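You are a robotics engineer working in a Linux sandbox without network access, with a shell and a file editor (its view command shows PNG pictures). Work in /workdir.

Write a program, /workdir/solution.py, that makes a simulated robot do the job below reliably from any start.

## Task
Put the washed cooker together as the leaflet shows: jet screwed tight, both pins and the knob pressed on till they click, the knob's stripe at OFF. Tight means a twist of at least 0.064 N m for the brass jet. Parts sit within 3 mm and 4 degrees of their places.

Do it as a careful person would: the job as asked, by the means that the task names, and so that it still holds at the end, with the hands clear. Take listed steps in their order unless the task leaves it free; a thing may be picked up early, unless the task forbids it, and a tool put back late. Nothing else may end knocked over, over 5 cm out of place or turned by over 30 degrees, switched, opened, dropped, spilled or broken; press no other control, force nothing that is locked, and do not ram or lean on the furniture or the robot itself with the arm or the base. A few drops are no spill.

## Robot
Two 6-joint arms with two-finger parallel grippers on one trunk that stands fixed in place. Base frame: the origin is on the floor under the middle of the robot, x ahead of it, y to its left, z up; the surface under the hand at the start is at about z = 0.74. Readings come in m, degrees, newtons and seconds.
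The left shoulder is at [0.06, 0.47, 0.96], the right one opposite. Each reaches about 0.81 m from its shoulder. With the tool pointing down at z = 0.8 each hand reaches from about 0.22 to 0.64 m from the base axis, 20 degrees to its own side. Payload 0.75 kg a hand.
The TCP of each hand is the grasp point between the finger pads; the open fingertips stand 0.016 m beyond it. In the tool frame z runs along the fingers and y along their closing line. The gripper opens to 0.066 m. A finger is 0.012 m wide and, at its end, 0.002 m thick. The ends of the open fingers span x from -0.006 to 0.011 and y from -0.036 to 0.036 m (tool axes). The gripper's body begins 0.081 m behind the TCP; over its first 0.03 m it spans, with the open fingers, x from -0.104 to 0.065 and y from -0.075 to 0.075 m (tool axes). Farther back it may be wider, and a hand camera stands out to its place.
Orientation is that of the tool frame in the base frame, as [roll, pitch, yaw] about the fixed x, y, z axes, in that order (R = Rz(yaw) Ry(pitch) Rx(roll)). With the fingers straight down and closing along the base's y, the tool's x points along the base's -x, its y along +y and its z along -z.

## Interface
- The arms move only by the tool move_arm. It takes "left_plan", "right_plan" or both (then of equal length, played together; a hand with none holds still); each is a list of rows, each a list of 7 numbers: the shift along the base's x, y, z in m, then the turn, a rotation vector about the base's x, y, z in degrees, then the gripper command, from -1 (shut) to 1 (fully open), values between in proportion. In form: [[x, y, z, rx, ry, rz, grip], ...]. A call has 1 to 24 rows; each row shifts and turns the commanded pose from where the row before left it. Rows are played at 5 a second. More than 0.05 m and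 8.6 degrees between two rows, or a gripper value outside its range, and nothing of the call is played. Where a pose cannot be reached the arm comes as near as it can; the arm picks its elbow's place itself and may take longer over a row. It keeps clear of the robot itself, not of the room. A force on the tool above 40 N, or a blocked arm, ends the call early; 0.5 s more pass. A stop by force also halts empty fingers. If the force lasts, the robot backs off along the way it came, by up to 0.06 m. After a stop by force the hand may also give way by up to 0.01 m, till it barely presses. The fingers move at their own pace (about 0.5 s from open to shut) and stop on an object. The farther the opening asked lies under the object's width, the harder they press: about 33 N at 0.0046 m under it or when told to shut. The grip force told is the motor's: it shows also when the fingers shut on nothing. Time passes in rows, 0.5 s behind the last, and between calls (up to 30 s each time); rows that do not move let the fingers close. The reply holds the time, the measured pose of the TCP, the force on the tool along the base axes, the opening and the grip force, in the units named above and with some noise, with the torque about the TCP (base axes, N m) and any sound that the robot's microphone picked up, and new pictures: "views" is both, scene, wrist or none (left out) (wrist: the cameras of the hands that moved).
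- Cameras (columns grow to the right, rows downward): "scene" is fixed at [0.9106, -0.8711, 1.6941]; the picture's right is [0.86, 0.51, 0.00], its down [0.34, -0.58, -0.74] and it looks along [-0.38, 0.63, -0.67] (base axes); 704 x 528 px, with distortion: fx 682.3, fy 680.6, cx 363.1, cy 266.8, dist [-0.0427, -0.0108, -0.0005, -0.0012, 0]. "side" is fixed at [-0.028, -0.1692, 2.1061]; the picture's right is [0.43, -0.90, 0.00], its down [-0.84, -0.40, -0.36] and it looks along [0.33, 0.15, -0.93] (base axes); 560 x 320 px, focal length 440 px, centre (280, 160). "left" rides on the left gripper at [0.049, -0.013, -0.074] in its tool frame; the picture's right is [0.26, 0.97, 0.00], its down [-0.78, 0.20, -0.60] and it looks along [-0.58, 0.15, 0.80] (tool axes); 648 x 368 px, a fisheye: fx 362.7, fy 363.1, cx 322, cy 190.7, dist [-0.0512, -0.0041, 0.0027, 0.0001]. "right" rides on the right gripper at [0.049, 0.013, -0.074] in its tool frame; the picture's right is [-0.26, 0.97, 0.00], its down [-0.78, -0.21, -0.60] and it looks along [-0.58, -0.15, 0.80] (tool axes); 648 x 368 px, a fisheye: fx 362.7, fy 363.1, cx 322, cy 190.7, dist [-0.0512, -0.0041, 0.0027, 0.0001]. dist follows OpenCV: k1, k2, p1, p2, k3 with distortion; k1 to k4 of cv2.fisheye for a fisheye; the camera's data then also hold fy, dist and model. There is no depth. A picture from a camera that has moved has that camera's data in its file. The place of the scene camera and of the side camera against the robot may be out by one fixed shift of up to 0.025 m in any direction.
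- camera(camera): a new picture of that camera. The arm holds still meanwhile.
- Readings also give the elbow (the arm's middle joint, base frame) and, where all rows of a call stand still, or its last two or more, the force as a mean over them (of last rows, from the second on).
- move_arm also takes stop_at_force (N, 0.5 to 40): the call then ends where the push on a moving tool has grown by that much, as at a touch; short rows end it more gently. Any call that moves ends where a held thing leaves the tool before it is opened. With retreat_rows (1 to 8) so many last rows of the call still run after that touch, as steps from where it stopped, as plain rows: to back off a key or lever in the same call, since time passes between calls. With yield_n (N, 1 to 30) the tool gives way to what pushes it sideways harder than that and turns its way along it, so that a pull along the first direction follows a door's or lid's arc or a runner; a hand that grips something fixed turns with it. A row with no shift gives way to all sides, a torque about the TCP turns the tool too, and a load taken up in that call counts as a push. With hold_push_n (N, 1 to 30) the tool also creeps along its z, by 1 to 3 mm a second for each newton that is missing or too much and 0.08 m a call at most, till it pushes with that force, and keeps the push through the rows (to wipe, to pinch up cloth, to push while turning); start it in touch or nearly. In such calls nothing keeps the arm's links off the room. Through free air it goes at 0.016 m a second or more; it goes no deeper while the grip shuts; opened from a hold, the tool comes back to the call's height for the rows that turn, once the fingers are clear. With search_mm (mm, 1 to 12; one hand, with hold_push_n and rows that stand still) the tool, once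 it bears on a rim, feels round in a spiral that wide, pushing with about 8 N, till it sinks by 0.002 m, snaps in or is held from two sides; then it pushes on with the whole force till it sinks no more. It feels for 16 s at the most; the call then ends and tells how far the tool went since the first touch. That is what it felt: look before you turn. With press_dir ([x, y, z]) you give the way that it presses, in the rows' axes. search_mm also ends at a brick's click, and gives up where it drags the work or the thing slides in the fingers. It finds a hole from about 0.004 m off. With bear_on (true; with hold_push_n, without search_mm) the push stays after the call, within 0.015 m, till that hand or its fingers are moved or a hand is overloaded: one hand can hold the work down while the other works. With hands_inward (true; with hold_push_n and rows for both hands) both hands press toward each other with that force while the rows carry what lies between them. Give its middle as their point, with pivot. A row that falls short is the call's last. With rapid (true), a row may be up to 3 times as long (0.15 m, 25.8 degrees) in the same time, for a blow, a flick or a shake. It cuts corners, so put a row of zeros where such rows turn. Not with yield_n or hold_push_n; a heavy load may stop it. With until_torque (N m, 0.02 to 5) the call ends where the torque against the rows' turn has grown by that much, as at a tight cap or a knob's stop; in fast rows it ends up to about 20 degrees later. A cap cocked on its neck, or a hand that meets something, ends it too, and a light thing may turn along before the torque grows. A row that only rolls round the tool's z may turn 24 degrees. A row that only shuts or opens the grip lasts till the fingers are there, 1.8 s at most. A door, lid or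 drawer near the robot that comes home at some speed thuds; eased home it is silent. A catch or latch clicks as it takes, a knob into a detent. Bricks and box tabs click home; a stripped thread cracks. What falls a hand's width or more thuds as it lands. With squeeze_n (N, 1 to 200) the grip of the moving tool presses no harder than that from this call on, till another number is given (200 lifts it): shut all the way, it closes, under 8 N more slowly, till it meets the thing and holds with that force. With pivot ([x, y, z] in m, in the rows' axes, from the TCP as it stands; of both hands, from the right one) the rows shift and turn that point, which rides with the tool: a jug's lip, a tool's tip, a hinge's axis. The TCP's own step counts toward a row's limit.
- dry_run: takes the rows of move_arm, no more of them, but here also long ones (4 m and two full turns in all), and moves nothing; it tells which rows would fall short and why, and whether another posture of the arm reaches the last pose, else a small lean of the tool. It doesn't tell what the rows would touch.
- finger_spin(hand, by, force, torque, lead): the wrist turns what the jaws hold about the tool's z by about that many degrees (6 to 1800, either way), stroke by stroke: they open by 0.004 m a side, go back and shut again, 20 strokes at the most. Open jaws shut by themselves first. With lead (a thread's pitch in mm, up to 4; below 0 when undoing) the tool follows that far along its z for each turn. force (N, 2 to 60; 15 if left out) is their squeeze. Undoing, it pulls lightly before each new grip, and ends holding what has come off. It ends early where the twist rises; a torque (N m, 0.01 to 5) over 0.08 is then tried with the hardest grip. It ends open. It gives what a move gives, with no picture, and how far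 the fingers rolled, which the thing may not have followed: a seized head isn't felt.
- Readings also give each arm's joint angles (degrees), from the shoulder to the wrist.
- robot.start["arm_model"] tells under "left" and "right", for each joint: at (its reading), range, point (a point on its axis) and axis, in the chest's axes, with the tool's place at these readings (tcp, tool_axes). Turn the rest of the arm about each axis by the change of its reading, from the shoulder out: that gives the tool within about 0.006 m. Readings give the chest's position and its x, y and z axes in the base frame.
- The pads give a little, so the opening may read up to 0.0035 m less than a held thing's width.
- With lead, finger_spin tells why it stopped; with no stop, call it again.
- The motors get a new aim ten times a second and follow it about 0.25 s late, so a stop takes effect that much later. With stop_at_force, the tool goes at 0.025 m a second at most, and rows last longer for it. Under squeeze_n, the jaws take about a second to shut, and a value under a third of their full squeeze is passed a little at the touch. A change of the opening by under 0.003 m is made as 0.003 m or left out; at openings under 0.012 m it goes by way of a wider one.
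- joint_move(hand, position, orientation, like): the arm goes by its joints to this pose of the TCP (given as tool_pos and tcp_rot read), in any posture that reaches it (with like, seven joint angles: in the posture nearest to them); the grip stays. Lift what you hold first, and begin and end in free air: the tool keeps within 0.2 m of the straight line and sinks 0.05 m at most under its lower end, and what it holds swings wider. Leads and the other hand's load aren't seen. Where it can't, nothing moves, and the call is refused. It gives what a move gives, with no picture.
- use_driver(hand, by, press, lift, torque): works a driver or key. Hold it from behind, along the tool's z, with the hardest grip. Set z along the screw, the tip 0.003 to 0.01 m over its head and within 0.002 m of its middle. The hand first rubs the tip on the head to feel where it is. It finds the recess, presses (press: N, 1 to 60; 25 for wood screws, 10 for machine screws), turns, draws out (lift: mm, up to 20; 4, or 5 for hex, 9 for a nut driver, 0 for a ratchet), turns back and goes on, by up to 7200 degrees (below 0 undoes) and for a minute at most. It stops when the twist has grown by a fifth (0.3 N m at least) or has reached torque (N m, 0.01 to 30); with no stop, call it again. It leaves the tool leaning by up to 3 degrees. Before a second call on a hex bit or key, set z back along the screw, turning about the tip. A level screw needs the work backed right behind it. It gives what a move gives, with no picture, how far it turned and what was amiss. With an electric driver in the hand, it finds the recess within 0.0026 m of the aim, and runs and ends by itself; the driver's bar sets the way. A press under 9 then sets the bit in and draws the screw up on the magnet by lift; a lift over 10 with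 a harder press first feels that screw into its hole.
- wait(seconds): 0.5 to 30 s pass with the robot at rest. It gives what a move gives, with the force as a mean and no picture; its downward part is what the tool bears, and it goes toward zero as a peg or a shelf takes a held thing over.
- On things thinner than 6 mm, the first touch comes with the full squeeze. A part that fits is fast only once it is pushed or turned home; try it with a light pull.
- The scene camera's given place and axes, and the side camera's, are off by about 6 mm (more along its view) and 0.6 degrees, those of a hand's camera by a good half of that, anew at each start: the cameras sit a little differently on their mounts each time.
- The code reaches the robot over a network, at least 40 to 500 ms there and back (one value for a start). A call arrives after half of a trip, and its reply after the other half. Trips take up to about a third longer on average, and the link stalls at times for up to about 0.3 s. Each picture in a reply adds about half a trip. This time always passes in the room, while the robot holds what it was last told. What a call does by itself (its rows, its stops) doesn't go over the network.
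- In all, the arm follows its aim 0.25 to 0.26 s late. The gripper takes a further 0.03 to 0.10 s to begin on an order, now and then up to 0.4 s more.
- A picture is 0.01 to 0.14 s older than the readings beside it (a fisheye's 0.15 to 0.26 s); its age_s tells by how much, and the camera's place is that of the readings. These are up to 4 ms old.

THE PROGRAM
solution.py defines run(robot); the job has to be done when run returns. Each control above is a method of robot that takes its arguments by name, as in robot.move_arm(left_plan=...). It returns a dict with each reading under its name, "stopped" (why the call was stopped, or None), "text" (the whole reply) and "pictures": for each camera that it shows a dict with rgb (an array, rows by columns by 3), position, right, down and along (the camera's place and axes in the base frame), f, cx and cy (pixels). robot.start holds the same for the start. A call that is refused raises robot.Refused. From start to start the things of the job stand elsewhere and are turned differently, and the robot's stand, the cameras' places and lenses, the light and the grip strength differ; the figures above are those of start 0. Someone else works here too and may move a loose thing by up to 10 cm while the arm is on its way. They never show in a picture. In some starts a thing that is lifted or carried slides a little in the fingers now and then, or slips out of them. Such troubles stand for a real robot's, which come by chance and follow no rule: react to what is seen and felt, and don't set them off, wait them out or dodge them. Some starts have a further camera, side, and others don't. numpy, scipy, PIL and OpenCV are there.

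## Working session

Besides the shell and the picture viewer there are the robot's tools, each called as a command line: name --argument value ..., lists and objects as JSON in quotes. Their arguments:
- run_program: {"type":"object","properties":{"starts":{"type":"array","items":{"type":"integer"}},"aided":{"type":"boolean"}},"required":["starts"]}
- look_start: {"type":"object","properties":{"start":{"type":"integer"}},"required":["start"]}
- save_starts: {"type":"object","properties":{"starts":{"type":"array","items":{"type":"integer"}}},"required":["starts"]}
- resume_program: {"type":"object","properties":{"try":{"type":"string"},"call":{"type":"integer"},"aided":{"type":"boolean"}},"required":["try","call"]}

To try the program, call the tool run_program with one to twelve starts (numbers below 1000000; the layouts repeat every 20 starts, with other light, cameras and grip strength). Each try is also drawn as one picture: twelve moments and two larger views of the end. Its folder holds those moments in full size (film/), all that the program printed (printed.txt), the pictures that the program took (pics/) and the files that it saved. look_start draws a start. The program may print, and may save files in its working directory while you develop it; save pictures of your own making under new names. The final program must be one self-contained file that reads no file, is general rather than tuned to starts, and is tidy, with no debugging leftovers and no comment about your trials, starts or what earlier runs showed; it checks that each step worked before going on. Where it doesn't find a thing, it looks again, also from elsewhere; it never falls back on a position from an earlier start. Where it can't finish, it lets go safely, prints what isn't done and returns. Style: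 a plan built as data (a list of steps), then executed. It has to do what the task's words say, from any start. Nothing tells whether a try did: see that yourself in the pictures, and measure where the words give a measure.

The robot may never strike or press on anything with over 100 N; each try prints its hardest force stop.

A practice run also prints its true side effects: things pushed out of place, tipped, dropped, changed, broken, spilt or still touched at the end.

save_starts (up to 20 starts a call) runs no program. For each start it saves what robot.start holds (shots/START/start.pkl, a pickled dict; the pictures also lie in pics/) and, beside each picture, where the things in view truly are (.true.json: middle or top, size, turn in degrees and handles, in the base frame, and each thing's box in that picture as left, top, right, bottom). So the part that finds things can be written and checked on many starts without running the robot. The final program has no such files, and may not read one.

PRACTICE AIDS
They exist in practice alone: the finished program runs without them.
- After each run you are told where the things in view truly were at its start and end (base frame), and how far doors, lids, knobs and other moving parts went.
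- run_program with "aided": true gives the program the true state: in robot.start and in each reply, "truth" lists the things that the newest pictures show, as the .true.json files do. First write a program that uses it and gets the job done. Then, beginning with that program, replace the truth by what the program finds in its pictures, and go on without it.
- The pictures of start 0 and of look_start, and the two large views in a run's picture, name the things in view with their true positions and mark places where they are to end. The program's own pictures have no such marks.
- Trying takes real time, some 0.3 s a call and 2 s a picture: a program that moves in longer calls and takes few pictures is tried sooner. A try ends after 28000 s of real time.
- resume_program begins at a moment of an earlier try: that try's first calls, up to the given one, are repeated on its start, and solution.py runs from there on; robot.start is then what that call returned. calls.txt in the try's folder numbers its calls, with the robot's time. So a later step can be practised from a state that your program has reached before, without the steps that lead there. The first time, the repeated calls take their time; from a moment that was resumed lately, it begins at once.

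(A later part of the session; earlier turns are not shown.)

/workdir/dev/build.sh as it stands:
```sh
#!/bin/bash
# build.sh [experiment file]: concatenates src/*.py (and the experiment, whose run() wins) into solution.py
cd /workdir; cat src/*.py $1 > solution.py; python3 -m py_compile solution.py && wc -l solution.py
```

```bash
cd /workdir; cat src/i_hand.py src/j_fit.py src/j_zway.py src/k_job.py
```

```text
# ---------------------------------------------------------------- a hand that carries

class Hand(Scout):
    """Picks parts up and carries them.

    held is the part's pose in the tool frame. bearing is its attitude at its goal, in the cooker's frame, turned
    about its axis till x is the way that the hand faces.
    """

    def ways(self, part, pose, leans, seated=False):
        """For each lean, the turns at which the hand can hold a part in this pose, with their costs."""
        things, points, found = self.things(part), hand_points(part.opening), {}
        entry, swing, dip = (part.entry, part.swing, part.dip) if seated else (10 * MM, 0, 0)
        for lean, turn in product(leans, turns_at(part, pose)):
            grasps = [grasp_pose(part, pose, turn, lean)]
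            slant, off = 180 - tilt_of(grasps[0]), abs(wrap(facing(grasps[0]) - self.azimuth(pose[:3, 3])))
            if slant > 66 or off > 145:
                continue
            grasps += [grasp_pose(part, pose, turn + more, lean) for more in (-swing, swing) if swing]
            grasps += [grasp_pose(part, shifted(pose, entry * UP), turn, lean - dip)] if dip else []
            if all(map(self.reaches, grasps)) and self.reaches(shifted(grasps[0], (entry + 15 * MM) * UP)):
                room = min(clearance(grasp, points, things) for grasp in grasps)
                if room > (-MM if lies(pose) else MM):
                    found.setdefault(lean, {})[turn] = slant / 2 + 0.15 * off + 3 * max(0, 8 - room / MM)
        return found

    def grips(self, part):
        """The leans and turns at which the hand can take hold of a part in its seat, the easiest first."""
        seat = self.seat(part)
        options = sorted((cost, lean, turn) for lean, turns in self.ways(part, seat, LEANS, seated=True).items()
                         for turn, cost in turns.items())
        return [(lean, turn) for _, lean, turn in options
                if part is KNOB or abs(wrap(yaw_of(seat) + turn - self.azimuth(seat[:3, 3]))) < 25]

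    def doubt(self, view, part, turn, skew):
        """What speaks against a grasp: edges (a tray's rim) under low fingertips, and like grasps that have failed."""
        pose = self.places[part]
        azimuth = facing(grasp_pose(part, pose, turn, 0)) + skew
        doubt = 30 * sum(abs(wrap(azimuth - old, 180)) < 25 for other, old in self.misses if other is part)
        if part.tip < 10 * MM and stands(pose):
            zone = lattice(2 * MM, 9 * MM, 8 * MM, 0) + [0, part.opening / 2 + 8 * MM, 8 * MM]
            between = upright(pose[:3, 3], azimuth) @ frame([part.ahead, part.aside, 0])
            view = copy.copy(view)
            view.blockers = [(part.solids, pose)]
            doubt += 60 * max(view.clutter(carry(between, zone * [1, side, 1])) for side in (1, -1))
        return doubt

    def pick(self, views, part, lean, turn, skew):
        """Takes a part that the views have just shown, and lifts it."""
        def grasp():
            return grasp_pose(part, slewed(part, self.places[part], skew), turn, lean)

        self.grip, above = part.opening, (headroom(part, self.places[part]) + 6 * MM) * UP
        self.travel(shifted(grasp(), above + 20 * MM * UP))
        self.settle(shifted(grasp(), above), 1 * MM)
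        close, sigma = self.look(), leeway(part, self.places[part])
        if fit_shape([close], part.solids, self.places[part], sigma).share < 0.4:
            raise Setback(f"the {part.name} has been moved")
        self.places[part] = fit_shape(views + [close], part.solids, self.places[part], sigma).pose
        self.misses.append((part, facing(grasp())))
        if self.sink(grasp()) > 3 * MM:
            raise Setback(f"the fingers met something beside the {part.name}")
        self.set_grip(0, squeeze_n=200)
        self.rest(3)
        if not part.fills(self.opening):
            raise Setback(f"the fingers missed the {part.name}")
        self.misses.pop()
        # The pads centre the part and turn it square to themselves.
        pose = slewed(part, self.places[part], skew)
        meant, shown = inverse(grasp()) @ pose, inverse(self.tool) @ pose
        self.part, self.held = part, nudged(meant, gap(meant, shown) * [1, 0, 1, 0, 1, 0])
        self.origin, self.bumped = pose @ upright((0, 0, 0), turn), not stands(pose)
        del self.places[part]
        self.lift()
        self.move(self.raised(self.aim), step=12 * MM, linger=1)
        self.rest()
        self.see_held(self.look())

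    def lift(self):
        """Takes the held part straight up, with a growing pull if it sits fast."""
        self.relax()
        height = self.tool[2, 3]
        self.rise(12 * MM)
        for force in range(2, 7 if self.part is JET else 26, 3):
            if self.tool[2, 3] > height + 6 * MM:
                return
            self.rest(2, push=np.r_[force * UP, 0, 0, 0])
        self.let_go()
        raise Setback("the part does not come off")

    def see_held(self, view):
        """Corrects the held part's pose by a picture, as it may have slid or swung between the pads."""
        part, tool, pose = self.part, view.tool, view.tool @ self.held
        if not part.fills(self.opening):
            raise Setback(f"the {part.name} has slipped out")
        if part.radius < part.width / 2 + 2 * MM:     # the fingers hide none of it
            view = View(view.picture, view.pose)
        swing = 4 if self.bumped else 1 if part.radius > 22 * MM else 0.2
        snug = hinged(pose, carry(tool, PAD), view.pose[:3, :3], tool[:3, :3]) * spread(0.7, 0.7, 0.3, 0.3, swing, 0.3)
        fit = fit_shape([view], part.solids, pose, snug)
        if fit.share < 0.65:
            loose = hinged(pose, carry(tool, PAD), np.eye(3), tool[:3, :3]) * spread(0.7, 0.7, 4, 0.5, 8, 1)
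            starts = [nudged(pose, loose @ [0, 0, slid, 0, swung, 0]) for slid in range(-2, 2) for swung in range(-2, 3)]
            other = max((fit_shape([view], part.solids, pose, loose, start=start) for start in starts),
                        key=lambda fit: fit.share)
            fit = other if other.share > 1.25 * fit.share else fit
        if fit.share < 0.25:
            raise Setback(f"the {part.name} is not to be seen in the hand")
        self.held, self.bumped = inverse(tool) @ fit.pose, False

    def over(self, foot, turned=0.0, dip=0.0):
        """The tool's pose that holds the part with its foot at this point, as upright as the arm's reach allows."""
        grasp = inverse(self.held)
        axes = self.cooker[:3, :3] @ self.bearing @ about("z", turned)
        poses = [frame(foot, axes @ about("y", dip - tilt) @ about("z", -facing(grasp))) @ grasp
                 for tilt in range(0, 15, 2)]
        return next((pose for pose in poses if self.stretch(pose) < REACH + 6 * MM), poses[0])

    @property
    def foot(self):
        return (self.tool @ self.held)[:3, 3]

    def bring(self, at, height):
        """Carries the part to a height over a point of the cooker, and measures both anew; gives that point."""
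        for _ in range(2):
            self.travel(self.over(carry(self.cooker, at) + height * UP))
            self.rest()
            view = self.look()
            self.see_held(view)
            if clearance(self.over(carry(self.cooker, at)), hand_points(self.opening), self.things()[:1]) < -5 * MM:
                raise Setback(f"the {self.part.name} has shifted too far in the fingers")
            view.blockers = [(self.part.solids, view.tool @ self.held)]
            if self.see_cooker(view):
                return carry(self.cooker, at)
            self.find_cooker()
        return carry(self.cooker, at)

    def back_off(self, height):
        self.bumped = True
        self.relax()
        self.rise(height)

    def leave(self, part):
        """Opens the fingers and takes them straight up."""
        self.relax()
        self.set_grip(part.opening)
        self.rise(max(part.height - part.tip, 10 * MM) + 8 * MM)

    def let_go(self):
        part, pose, self.part = self.part, self.tool @ self.held, None
        self.places[part] = pose if lies(pose) else upright(pose[:3, 3], yaw_of(pose))
        self.leave(part)

    def put_back(self):
        """Sets the part down where it was taken from."""
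        foot, self.bearing = self.origin[:3, 3], self.cooker[:3, :3].T @ self.origin[:3, :3]
        self.travel(self.over(foot + 25 * MM * UP))
        self.sink(self.over(foot), 3 * MM)
        self.let_go()

    def recover(self, keep):
        """Gets clear after a setback. A part that is still in the hand is kept there or put back."""
        part, lost = self.part, "left the tool" in self.reply["text"]
        self.relax()
        if part and (lost or not part.fills(self.opening)):
            over_cooker = TOP.distance(carry(inverse(self.cooker), [self.foot]) * [1, 1, 0])[0] < 0
            level = COOKER_TOP if over_cooker else part.stands
            seat = self.seat(part)
            self.places[part] = seat if flat(self.foot - seat[:3, 3]) < 15 * MM else upright([*self.foot[:2], level])
            self.part = None
            self.strays.add(part)
        if not self.part:
            self.set_grip(min(max(self.grip, self.opening + 12 * MM), FULL_OPENING))
        self.move(self.raised(self.aim), step=8 * MM, linger=2)
        if self.adrift:
            self.take_command()
        if self.part and not keep:
            self.put_back()

    def inspect(self, part, asides):
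        """Looks at a part in its seat from some of these sides, and gives its pose on the cooker."""
        seat, views, pinned = self.seat(part), [], part.play < 1
        self.grip = FULL_OPENING
        for aside in asides:
            if len(views) < (3 if pinned else 2):
                views += self.look_at(part.middle(seat), 240 if part.radius > 50 * MM else 150, 15, aside)
        model = self.model(part)
        for view in views:
            view.blockers = [(part.solids, seat)]
            fit = fit_shape([view], model, self.cooker, spread(3, 3, 0.7, 0.2, 0.2, 0.7), CLOSE_SEARCH)
            view.pose, view.blockers = self.cooker @ inverse(fit.pose) @ view.pose, [(model, self.cooker)]
        sigma = hinged(seat, carry(seat, part.entry * pinned * UP), np.eye(3), np.eye(3))
        sigma *= spread(part.play, part.play, part.play, 5, 5, 5 if part.period else 0)
        poses = [seat @ upright((0, 0, 0), yaw) for yaw in range(0, part.period if part.swing else 1, 12)]
        return max((fit_shape(views, part.solids, pose, sigma, CLOSE_SEARCH, shifted(pose, high * UP))
                    for pose in poses for high in np.linspace(0, min(part.entry, 20 * MM), 4)),
                   key=lambda fit: fit.matched)


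# ---------------------------------------------------------------- ways of fitting a part

# Where to aim a part in turn (mm outward and to the left). A leaning hand slides outward on what it meets.
NUDGES = np.array([(-0.4, 0, 0), (-1.4, 0, 0), (0.8, 0, 0), (-0.4, 1.2, 0), (-0.4, -1.2, 0)]) * MM
DAB = 4.5 * MM            # how far below its first touch a part is aimed
TIGHT = 0.08              # N m


def lower(hand, at, entry):
    """Sets the held part down on a point of the cooker. If it stays high, jiggles it, then tries beside the point."""
    for count, nudge in enumerate(NUDGES):
        foot = hand.bring(at, entry + 12 * MM)
        aim = foot + about("z", hand.azimuth(foot)) @ nudge
        hand.settle(hand.over(aim + (entry + 3 * MM) * UP), 0.8 * MM)
        height, seated = hand.sink(hand.over(aim), beyond=1.5 * MM), (4 if hand.part is CAP else 3) * MM
        if seated < height < 12 * MM:
            pressed = hand.aim
            hand.move(*[shifted(pressed, about("z", turn)[0] * 2.5 * MM) for turn in range(0, 720, 45)], pressed, linger=1)
            height = hand.foot[2] - aim[2]
        if height < seated + count * MM:      # the held pose may be off; a look at the seat comes afterwards
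            hand.let_go()
            return
        hand.back_off(entry + 8 * MM - height)
    raise Setback(f"the {hand.part.name} does not go down")


def dab(hand, point):
    """Swoops the held part's foot onto a point and bears on it. Gives where the foot ends: out, left, up."""
    axes = about("z", hand.azimuth(point))
    hand.swoop(hand.over(point + 0.3 * MM * UP), hand.over(point - DAB * UP))
    if flat(hand.foot - point) < 2.2 * MM:
        hand.rest(3, push=np.r_[-4 * UP, 0, 0, 0])
    return axes.T @ (hand.foot - point)


def clicked(hand):
    return "snap" in hand.sounds or "click" in hand.sounds


def land(hand, part):
    """Gets the held part to sink into its narrow mate, searching round the spot while it stays on the rim."""
    grid = lattice(0.25, 3, 3, 0)
    belief = np.exp(-(((grid + [0.25, 0, 0]) / [1, 0.7, 1]) ** 2).sum(1) / 2)
    catches = np.exp(-((grid[:, None] - grid) ** 2).sum(2) / 0.9 ** 2)
    for attempt in range(12):
        mouth = hand.bring(part.seat, part.entry + 15 * MM) + part.entry * UP
        hand.settle(hand.over(mouth + 3 * MM * UP), 0.9 * MM, 1 if attempt else 3)
        axes, aim = about("z", hand.azimuth(mouth)), grid[(catches @ belief).argmax()] * MM
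        hand.sounds = [sound for sound in hand.sounds if sound == "pop"]
        miss = dab(hand, mouth + axes @ aim) + aim
        in_funnel = part is not JET and miss[2] < -0.6 * MM and flat(miss) < 1.5 * MM
        if miss[2] < -2 * MM or in_funnel or clicked(hand):
            return
        for slid in (0, 1):
            belief *= 1 - 0.7 * np.exp(-(np.linalg.norm((grid - miss / MM + [slid, 0, 0])[:, :2], axis=1) / 0.9) ** 4)
        hand.back_off(8 * MM)
    raise Setback(f"the {part.name} does not find its seat")


def set_down(hand, part):
    lower(hand, part.seat, part.entry)


def hinge_on(hand, part):
    """Sets a wide ring over its snug mate like a lid: the far edge first, then drawn back against it and levelled."""
    for aside in (0, 1.5, -1.5, 3, -3):
        foot = hand.bring(part.seat, part.entry + 22 * MM)
        axes = hand.cooker[:3, :3] @ hand.bearing

        def pose(ahead, over, dip):
            return hand.over(foot + axes @ [ahead, aside, over] * MM + part.entry * UP, dip=dip)

        hand.settle(pose(3, 15, part.dip), 1 * MM)
        hand.move(pose(3, 3, part.dip), pose(-2.5, 3, part.dip), pose(-2.5, -7, 0), step=1.5 * MM)
        height = hand.foot[2] - foot[2]
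        if height < part.entry - 3 * MM:
            height = hand.sink(hand.over(foot - 1.5 * MM * axes[:, 0]), beyond=1 * MM)
        if height < 4 * MM:
            hand.let_go()
            return
        hand.back_off(part.entry + 12 * MM - height)
    raise Setback(f"the {part.name} does not go down")


def press_on(hand, part):
    """Sets the part into its mate and pushes, harder and harder, till it clicks."""
    land(hand, part)
    hand.play(hand.route([shifted(hand.aim, (DAB - part.entry) * UP)], 2 * MM), hand.push)
    first = hand.foot
    for force in range(6, 34, 3):
        if clicked(hand):
            hand.let_go()
            return
        if hand.foot[2] < first[2] - part.entry - 2 * MM or flat(hand.foot - first) > 3.5 * MM:
            break
        hand.rest(2, push=np.r_[-force * UP, 0, 0, 0])
    hand.back_off(part.entry + 5 * MM)
    raise Setback(f"the {part.name} does not click")


def easiest_grip(hand, part):
    for grip in hand.grips(part):
        return grip
    raise Setback(f"the {part.name} is out of reach")


def reach_for(hand, part, lean, turn):
    """Brings the open fingers round a part on the cooker. Gives the tool's pose for each turn from there."""
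    def grasp(more):
        return grasp_pose(part, hand.seat(part), turn + more, lean)

    hand.grip, above = part.opening, (headroom(part, hand.seat(part)) + 6 * MM) * UP
    hand.travel(shifted(grasp(0), above + 15 * MM * UP))
    hand.see_cooker(hand.look())
    hand.settle(shifted(grasp(0), above), 0.8 * MM)
    if hand.sink(grasp(0)) > 3 * MM:
        raise Setback(f"the fingers met something beside the {part.name}")
    return grasp


def straighten(hand, part):
    """A pin or the knob has play and stays as it is left. A pinch sets it square to the fingers."""
    reach_for(hand, part, *easiest_grip(hand, part))
    hand.relax()
    hand.set_grip(0, squeeze_n=200)
    hand.rest(2)
    hand.leave(part)


def thread_on(hand, part):
    """Sets the jet on its stud and turns it into the thread."""
    land(hand, part)
    foot = hand.foot
    hand.move(*[hand.over(foot - 1.5 * MM * UP, turn) for turn in np.linspace(0, -part.swing, 6)[1:]])
    hand.let_go()


def stroke(hand, grasp, first):
    """Grips the jet anew at this turn of the hand and screws it on; tells whether the twist grew to TIGHT."""
    def arc(start, end):
        return hand.route([grasp(turn) for turn in np.linspace(start, end, 2 + int(abs(end - start) / 7))[1:]], 25 * MM)

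    hand.grip = 24 * MM
    hand.play([hand.goal] * 2 + arc(wrap(facing(hand.aim) - facing(grasp(0))), first))
    hand.set_grip(0, squeeze_n=200)
    if not JET.fills(hand.opening):
        raise Setback(f"the fingers missed the {JET.name}")
    try:
        hand.play(arc(first, -JET.swing), until_torque=TIGHT)
    except Setback as stop:
        if "torque" in str(stop):
            return True
        raise
    return False


def tighten(hand, part):
    """Screws the jet down till it has stood fast against three strokes.

    The fingers take it by its round foot, which spares the cooker; if they only slip there, they go up to its flats.
    """
    grip, strokes = easiest_grip(hand, part), 0
    for _ in range(3):
        grasp = reach_for(hand, part, *grip)
        while not stroke(hand, lambda turn: shifted(grasp(turn), 3 * MM * (strokes > 22) * UP), part.swing):
            strokes += 1
            if strokes > 34:
                raise Setback(f"the {part.name} does not get tight")
        hand.leave(part)
        hand.take_command()


# ---------------------------------------------------------------- the way from a part's place to its seat

# Free spots on the cooker's top, where a small part can change hands or be taken anew.
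STOPS = np.array([(-135, 0, 0), (-135, 60, 0), (-80, 105, 0), (70, 105, 0), (-60, -110, 0)]) * MM
SKEWS = (0, -18, 18, -35, 35)      # a thin part that lies is turned this far by the closing fingers
Leg = namedtuple("Leg", "cost hand goal lean first last skew")


class Station:
    """A pose of a part in the cooker's frame (None for its seat), and how each hand can hold it there."""

    def __init__(self, hands, part, pose, leans, skew=0):
        self.part, self.pose, self.skew, self.onward, self.taker = part, pose, skew, 0, None
        self.ways = {hand: hand.ways(part, self.place(hand), leans, seated=pose is None) for hand in hands}

    def place(self, hand):
        return hand.seat(self.part) if self.pose is None else hand.cooker @ self.pose

    def best_leg(self, goals):
        """The first leg of the easiest way from here through one of these stations."""
        period = 0 if self.part.slender else self.part.period
        return min((Leg(cost + more + goal.onward + abs(self.skew), hand, goal, lean, first, last, self.skew)
                    for goal in goals if goal.onward < np.inf for hand, ways in self.ways.items()
                    for lean in ways.keys() & goal.ways[hand].keys()
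                    for (first, cost), (last, more) in product(ways[lean].items(), goal.ways[hand][lean].items())
                    if not period or (first - last) % period == 0),
                   key=lambda leg: leg.cost, default=Leg(np.inf, *[None] * 6))


def next_leg(hands, finder, view, part):
    """How a part that a hand has just found goes on: to its seat if that is easy, or else to a stop on the way."""
    pose = inverse(finder.cooker) @ finder.places[part]
    leans = range(-135, 136, 3) if lies(pose) else LEANS if stands(pose) else range(-30, 55, 3)
    skews = SKEWS if lies(pose) and part.radius < 10 * MM else [0]
    starts = [Station(hands, part, slewed(part, pose, skew), leans, skew) for skew in skews]
    goals = [Station(hands, part, None, leans)]
    for start, hand in product(starts, hands):
        doubts = {turn: finder.doubt(view, part, turn, start.skew) for turn in set().union(*start.ways[hand].values())}
        for turns in start.ways[hand].values():
            for turn in turns:
                turns[turn] += doubts[turn] + 15 * (hand is not finder)

    def best_leg():
        return min((start.best_leg(goals) for start in starts), key=lambda leg: leg.cost)

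    standing = [about("z", yaw) for yaw in range(0, part.period or 1, 30)]
    for attitudes in [standing, fallen(part, 30) * int(lies(pose))] * int(part.radius < 26 * MM):
        if best_leg().cost < 100 + 30 * (len(goals) > 1):
            break
        stops = [Station(hands, part, resting(part, at, attitude), leans) for at in STOPS for attitude in attitudes
                 if flat(at - ground(part, pose)) > 10 * MM or not stands(pose)]
        for stop in stops:
            onward = stop.best_leg(goals)
            stop.onward, stop.taker = 15 + onward.cost, onward.hand
        goals += stops
    leg = best_leg()
    if leg.hand is None:
        raise Setback(f"the {part.name} is out of reach")
    return leg


# ---------------------------------------------------------------- the job

# tilt and turn (degrees) and high (mm over the seat) are what a step may leave. Unless it is to fetch its part, that is
# on the cooker already; with if_needed a hand first looks whether it is right as it is.
Step = namedtuple("Step", "action part tilt high turn fetch if_needed", defaults=(4, 3, 4, True, False))
PLAN = [
    Step(thread_on, JET, tilt=10, high=7),
    Step(tighten, JET, tilt=6, high=1.7, fetch=False),
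    Step(set_down, TUBE),
    Step(press_on, SENSOR, tilt=15),
    Step(press_on, SPARK, tilt=15),
    Step(straighten, SENSOR, fetch=False),
    Step(straighten, SPARK, fetch=False),
    Step(set_down, HEAD),
    Step(set_down, CROWN),
    Step(set_down, CAP, high=2.2),
    Step(set_down, RING),
    Step(straighten, SENSOR, fetch=False, if_needed=True),
    Step(straighten, SPARK, fetch=False, if_needed=True),
    Step(set_down, COLLAR),
    Step(press_on, KNOB, turn=30),
    Step(straighten, KNOB, fetch=False, if_needed=True),
    Step(hinge_on, SUPPORT),
    Step(straighten, SENSOR, fetch=False, if_needed=True),
    Step(straighten, SPARK, fetch=False, if_needed=True)]
ATTEMPTS = 6


class Job:
    def __init__(self, robot):
        self.fitted, self.pending, self.busy = {}, list(PLAN), None
        self.hands = {side: Hand(robot, side, self.fitted) for side in ("right", "left")}
        self.keepers = {part: self.hands[part.side] for part in PARTS}

    def use(self, hand):
        """Gets a hand ready, with the other out of its way."""
        if hand is not self.busy:
            for other in self.hands.values():
                if other is not hand:
                    other.park()
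            self.busy = hand
            if hand.cooker is not None:
                hand.find_cooker()
        if hand.cooker is None:
            hand.calibrate()
        return hand

    def prepare(self):
        for side in ("left", "right"):
            self.use(self.hands[side]).survey([part for part in PARTS if part.side == side])

    def hand_over(self, part, taker):
        """Tells a hand where a part is that it is to take next."""
        giver, self.keepers[part] = self.keepers[part], taker
        pose = inverse(giver.cooker) @ giver.places.pop(part)
        self.use(taker).places[part] = taker.cooker @ pose
        taker.strays.add(part)

    def fetch(self, part):
        """Gets a part into a hand that can fit it."""
        for _ in range(8):
            hand = self.use(self.keepers[part])
            if hand.part is part:
                return hand
            views = hand.find(part)
            leg = next_leg(self.hands.values(), hand, views[0], part)
            if leg.hand is not hand:
                self.hand_over(part, leg.hand)
                continue
            hand.bearing = hand.cooker[:3, :3].T @ leg.goal.place(hand)[:3, :3] @ about("z", leg.last)
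            hand.pick(views, part, leg.lean, leg.first, leg.skew)
            if leg.goal.pose is not None:
                try:
                    lower(hand, leg.goal.pose[:3, 3], 2 * MM)
                except Setback:
                    hand.recover(keep=False)
                    raise
                self.hand_over(part, leg.goal.taker)
        raise Setback(f"the {part.name} does not get to its seat")

    def fault(self, hand, step, strictness):
        """What is wrong with a part on the cooker, if two looks both show something."""
        part = step.part
        for asides in ((-35, 35, 0, -18, 18), (20, -22, 50, -50, 0)):
            seat, fit = hand.seat(part), hand.inspect(part, asides)
            off = gap(seat, fit.pose)
            turned = abs(wrap(yaw_of(fit.pose) - yaw_of(seat), part.period)) if part.period and not part.swing else 0
            worst = max(flat(off) / (2.6 * MM), off[2] / (step.high * MM), tilt_of(fit.pose) / step.tilt, turned / step.turn)
            if fit.share > 0.35 and worst < strictness:
                return None
            if fit.share < 0.5:
                hand.find_cooker()
        return "sits askew" if fit.share > 0.35 else "is not to be seen in its seat"

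    def attempt(self, step, count):
        """Tries a step after this many failures, and takes it as done if the pictures show it so."""
        part, strictness = step.part, min(0.85 + 0.05 * count, 1)
        able = [hand for hand in self.hands.values() if not step.fetch and hand.grips(part)] or [self.keepers[part]]
        hand = self.use(able[count % len(able)])
        fell_in = part in hand.places and flat(gap(hand.places[part], hand.seat(part))) < 5 * MM
        look_first = step.if_needed and not count or fell_in and step.action is not press_on
        if not look_first or self.fault(hand, step, strictness):
            hand = self.fetch(part) if step.fetch else hand
            step.action(hand, part)
            fault = self.fault(hand, step, strictness)
            if fault:
                hand.strays.add(part)
                raise Setback(f"the {part.name} {fault}")
        hand.places.pop(part, None)
        self.fitted[part] = part.seat
        self.pending.pop(0)

    def heed_pops(self):
        """After a pop, looks whether a pin has been knocked out, and if so takes its steps as not done."""
        hand = self.busy
        if "pop" in hand.sounds:
            hand.sounds = []
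            for pin in self.fitted.keys() & {SENSOR, SPARK}:
                if self.fault(hand, Step(None, pin, tilt=15), 1):
                    del self.fitted[pin]
                    self.pending[:0] = [step for step in PLAN if step.part is pin and not step.if_needed]
                    self.keepers[pin], hand.places[pin] = hand, hand.seat(pin)
                    hand.strays.add(pin)

    def work(self):
        """Goes through the plan till it is done or a step has failed too often."""
        failures = Counter()
        while self.pending and max(failures.values(), default=0) < ATTEMPTS:
            step = self.pending[0]
            try:
                self.attempt(step, failures[step])
                self.heed_pops()
            except Setback as setback:
                print(f"{step.part.name}: {setback}")
                failures[step] += 1
                persist(self.busy.recover, failures[step] % 2)

    def finish(self):
        """Lets go of anything still held and takes the hands clear."""
        for hand in self.hands.values():
            if hand.part:
                persist(hand.recover, False)
            persist(hand.park)


def persist(act, *arguments):
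    """Does something, trying it anew if it meets a setback; tells whether it was done."""
    for _ in range(3):
        try:
            act(*arguments)
            return True
        except Setback as setback:
            print(setback)
    return False


def run(robot):
    job = Job(robot)
    if persist(job.prepare):
        job.work()
    job.finish()
    undone = [f"{step.part.name} ({step.action.__name__.replace('_', ' ')})" for step in job.pending]
    print("Not done: " + ", ".join(undone) + "." if undone else "The cooker is put together.")
```

```bash
cd /workdir; dev/build.sh; awk 'length>125{print FILENAME": "FNR": "length}' solution.py; grep -n "open(\|truth\|pickle\|print(" solution.py; python3 -m pyflakes solution.py 2>/dev/null; cp solution.py tmp/final_a.py
```

```text
1938 solution.py
solution.py: 192: 128
solution.py: 550: 127
solution.py: 845: 128
1909:                print(f"{step.part.name}: {setback}")
1928:            print(setback)
1938:    print("Not done: " + ", ".join(undone) + "." if undone else "The cooker is put together.")
```

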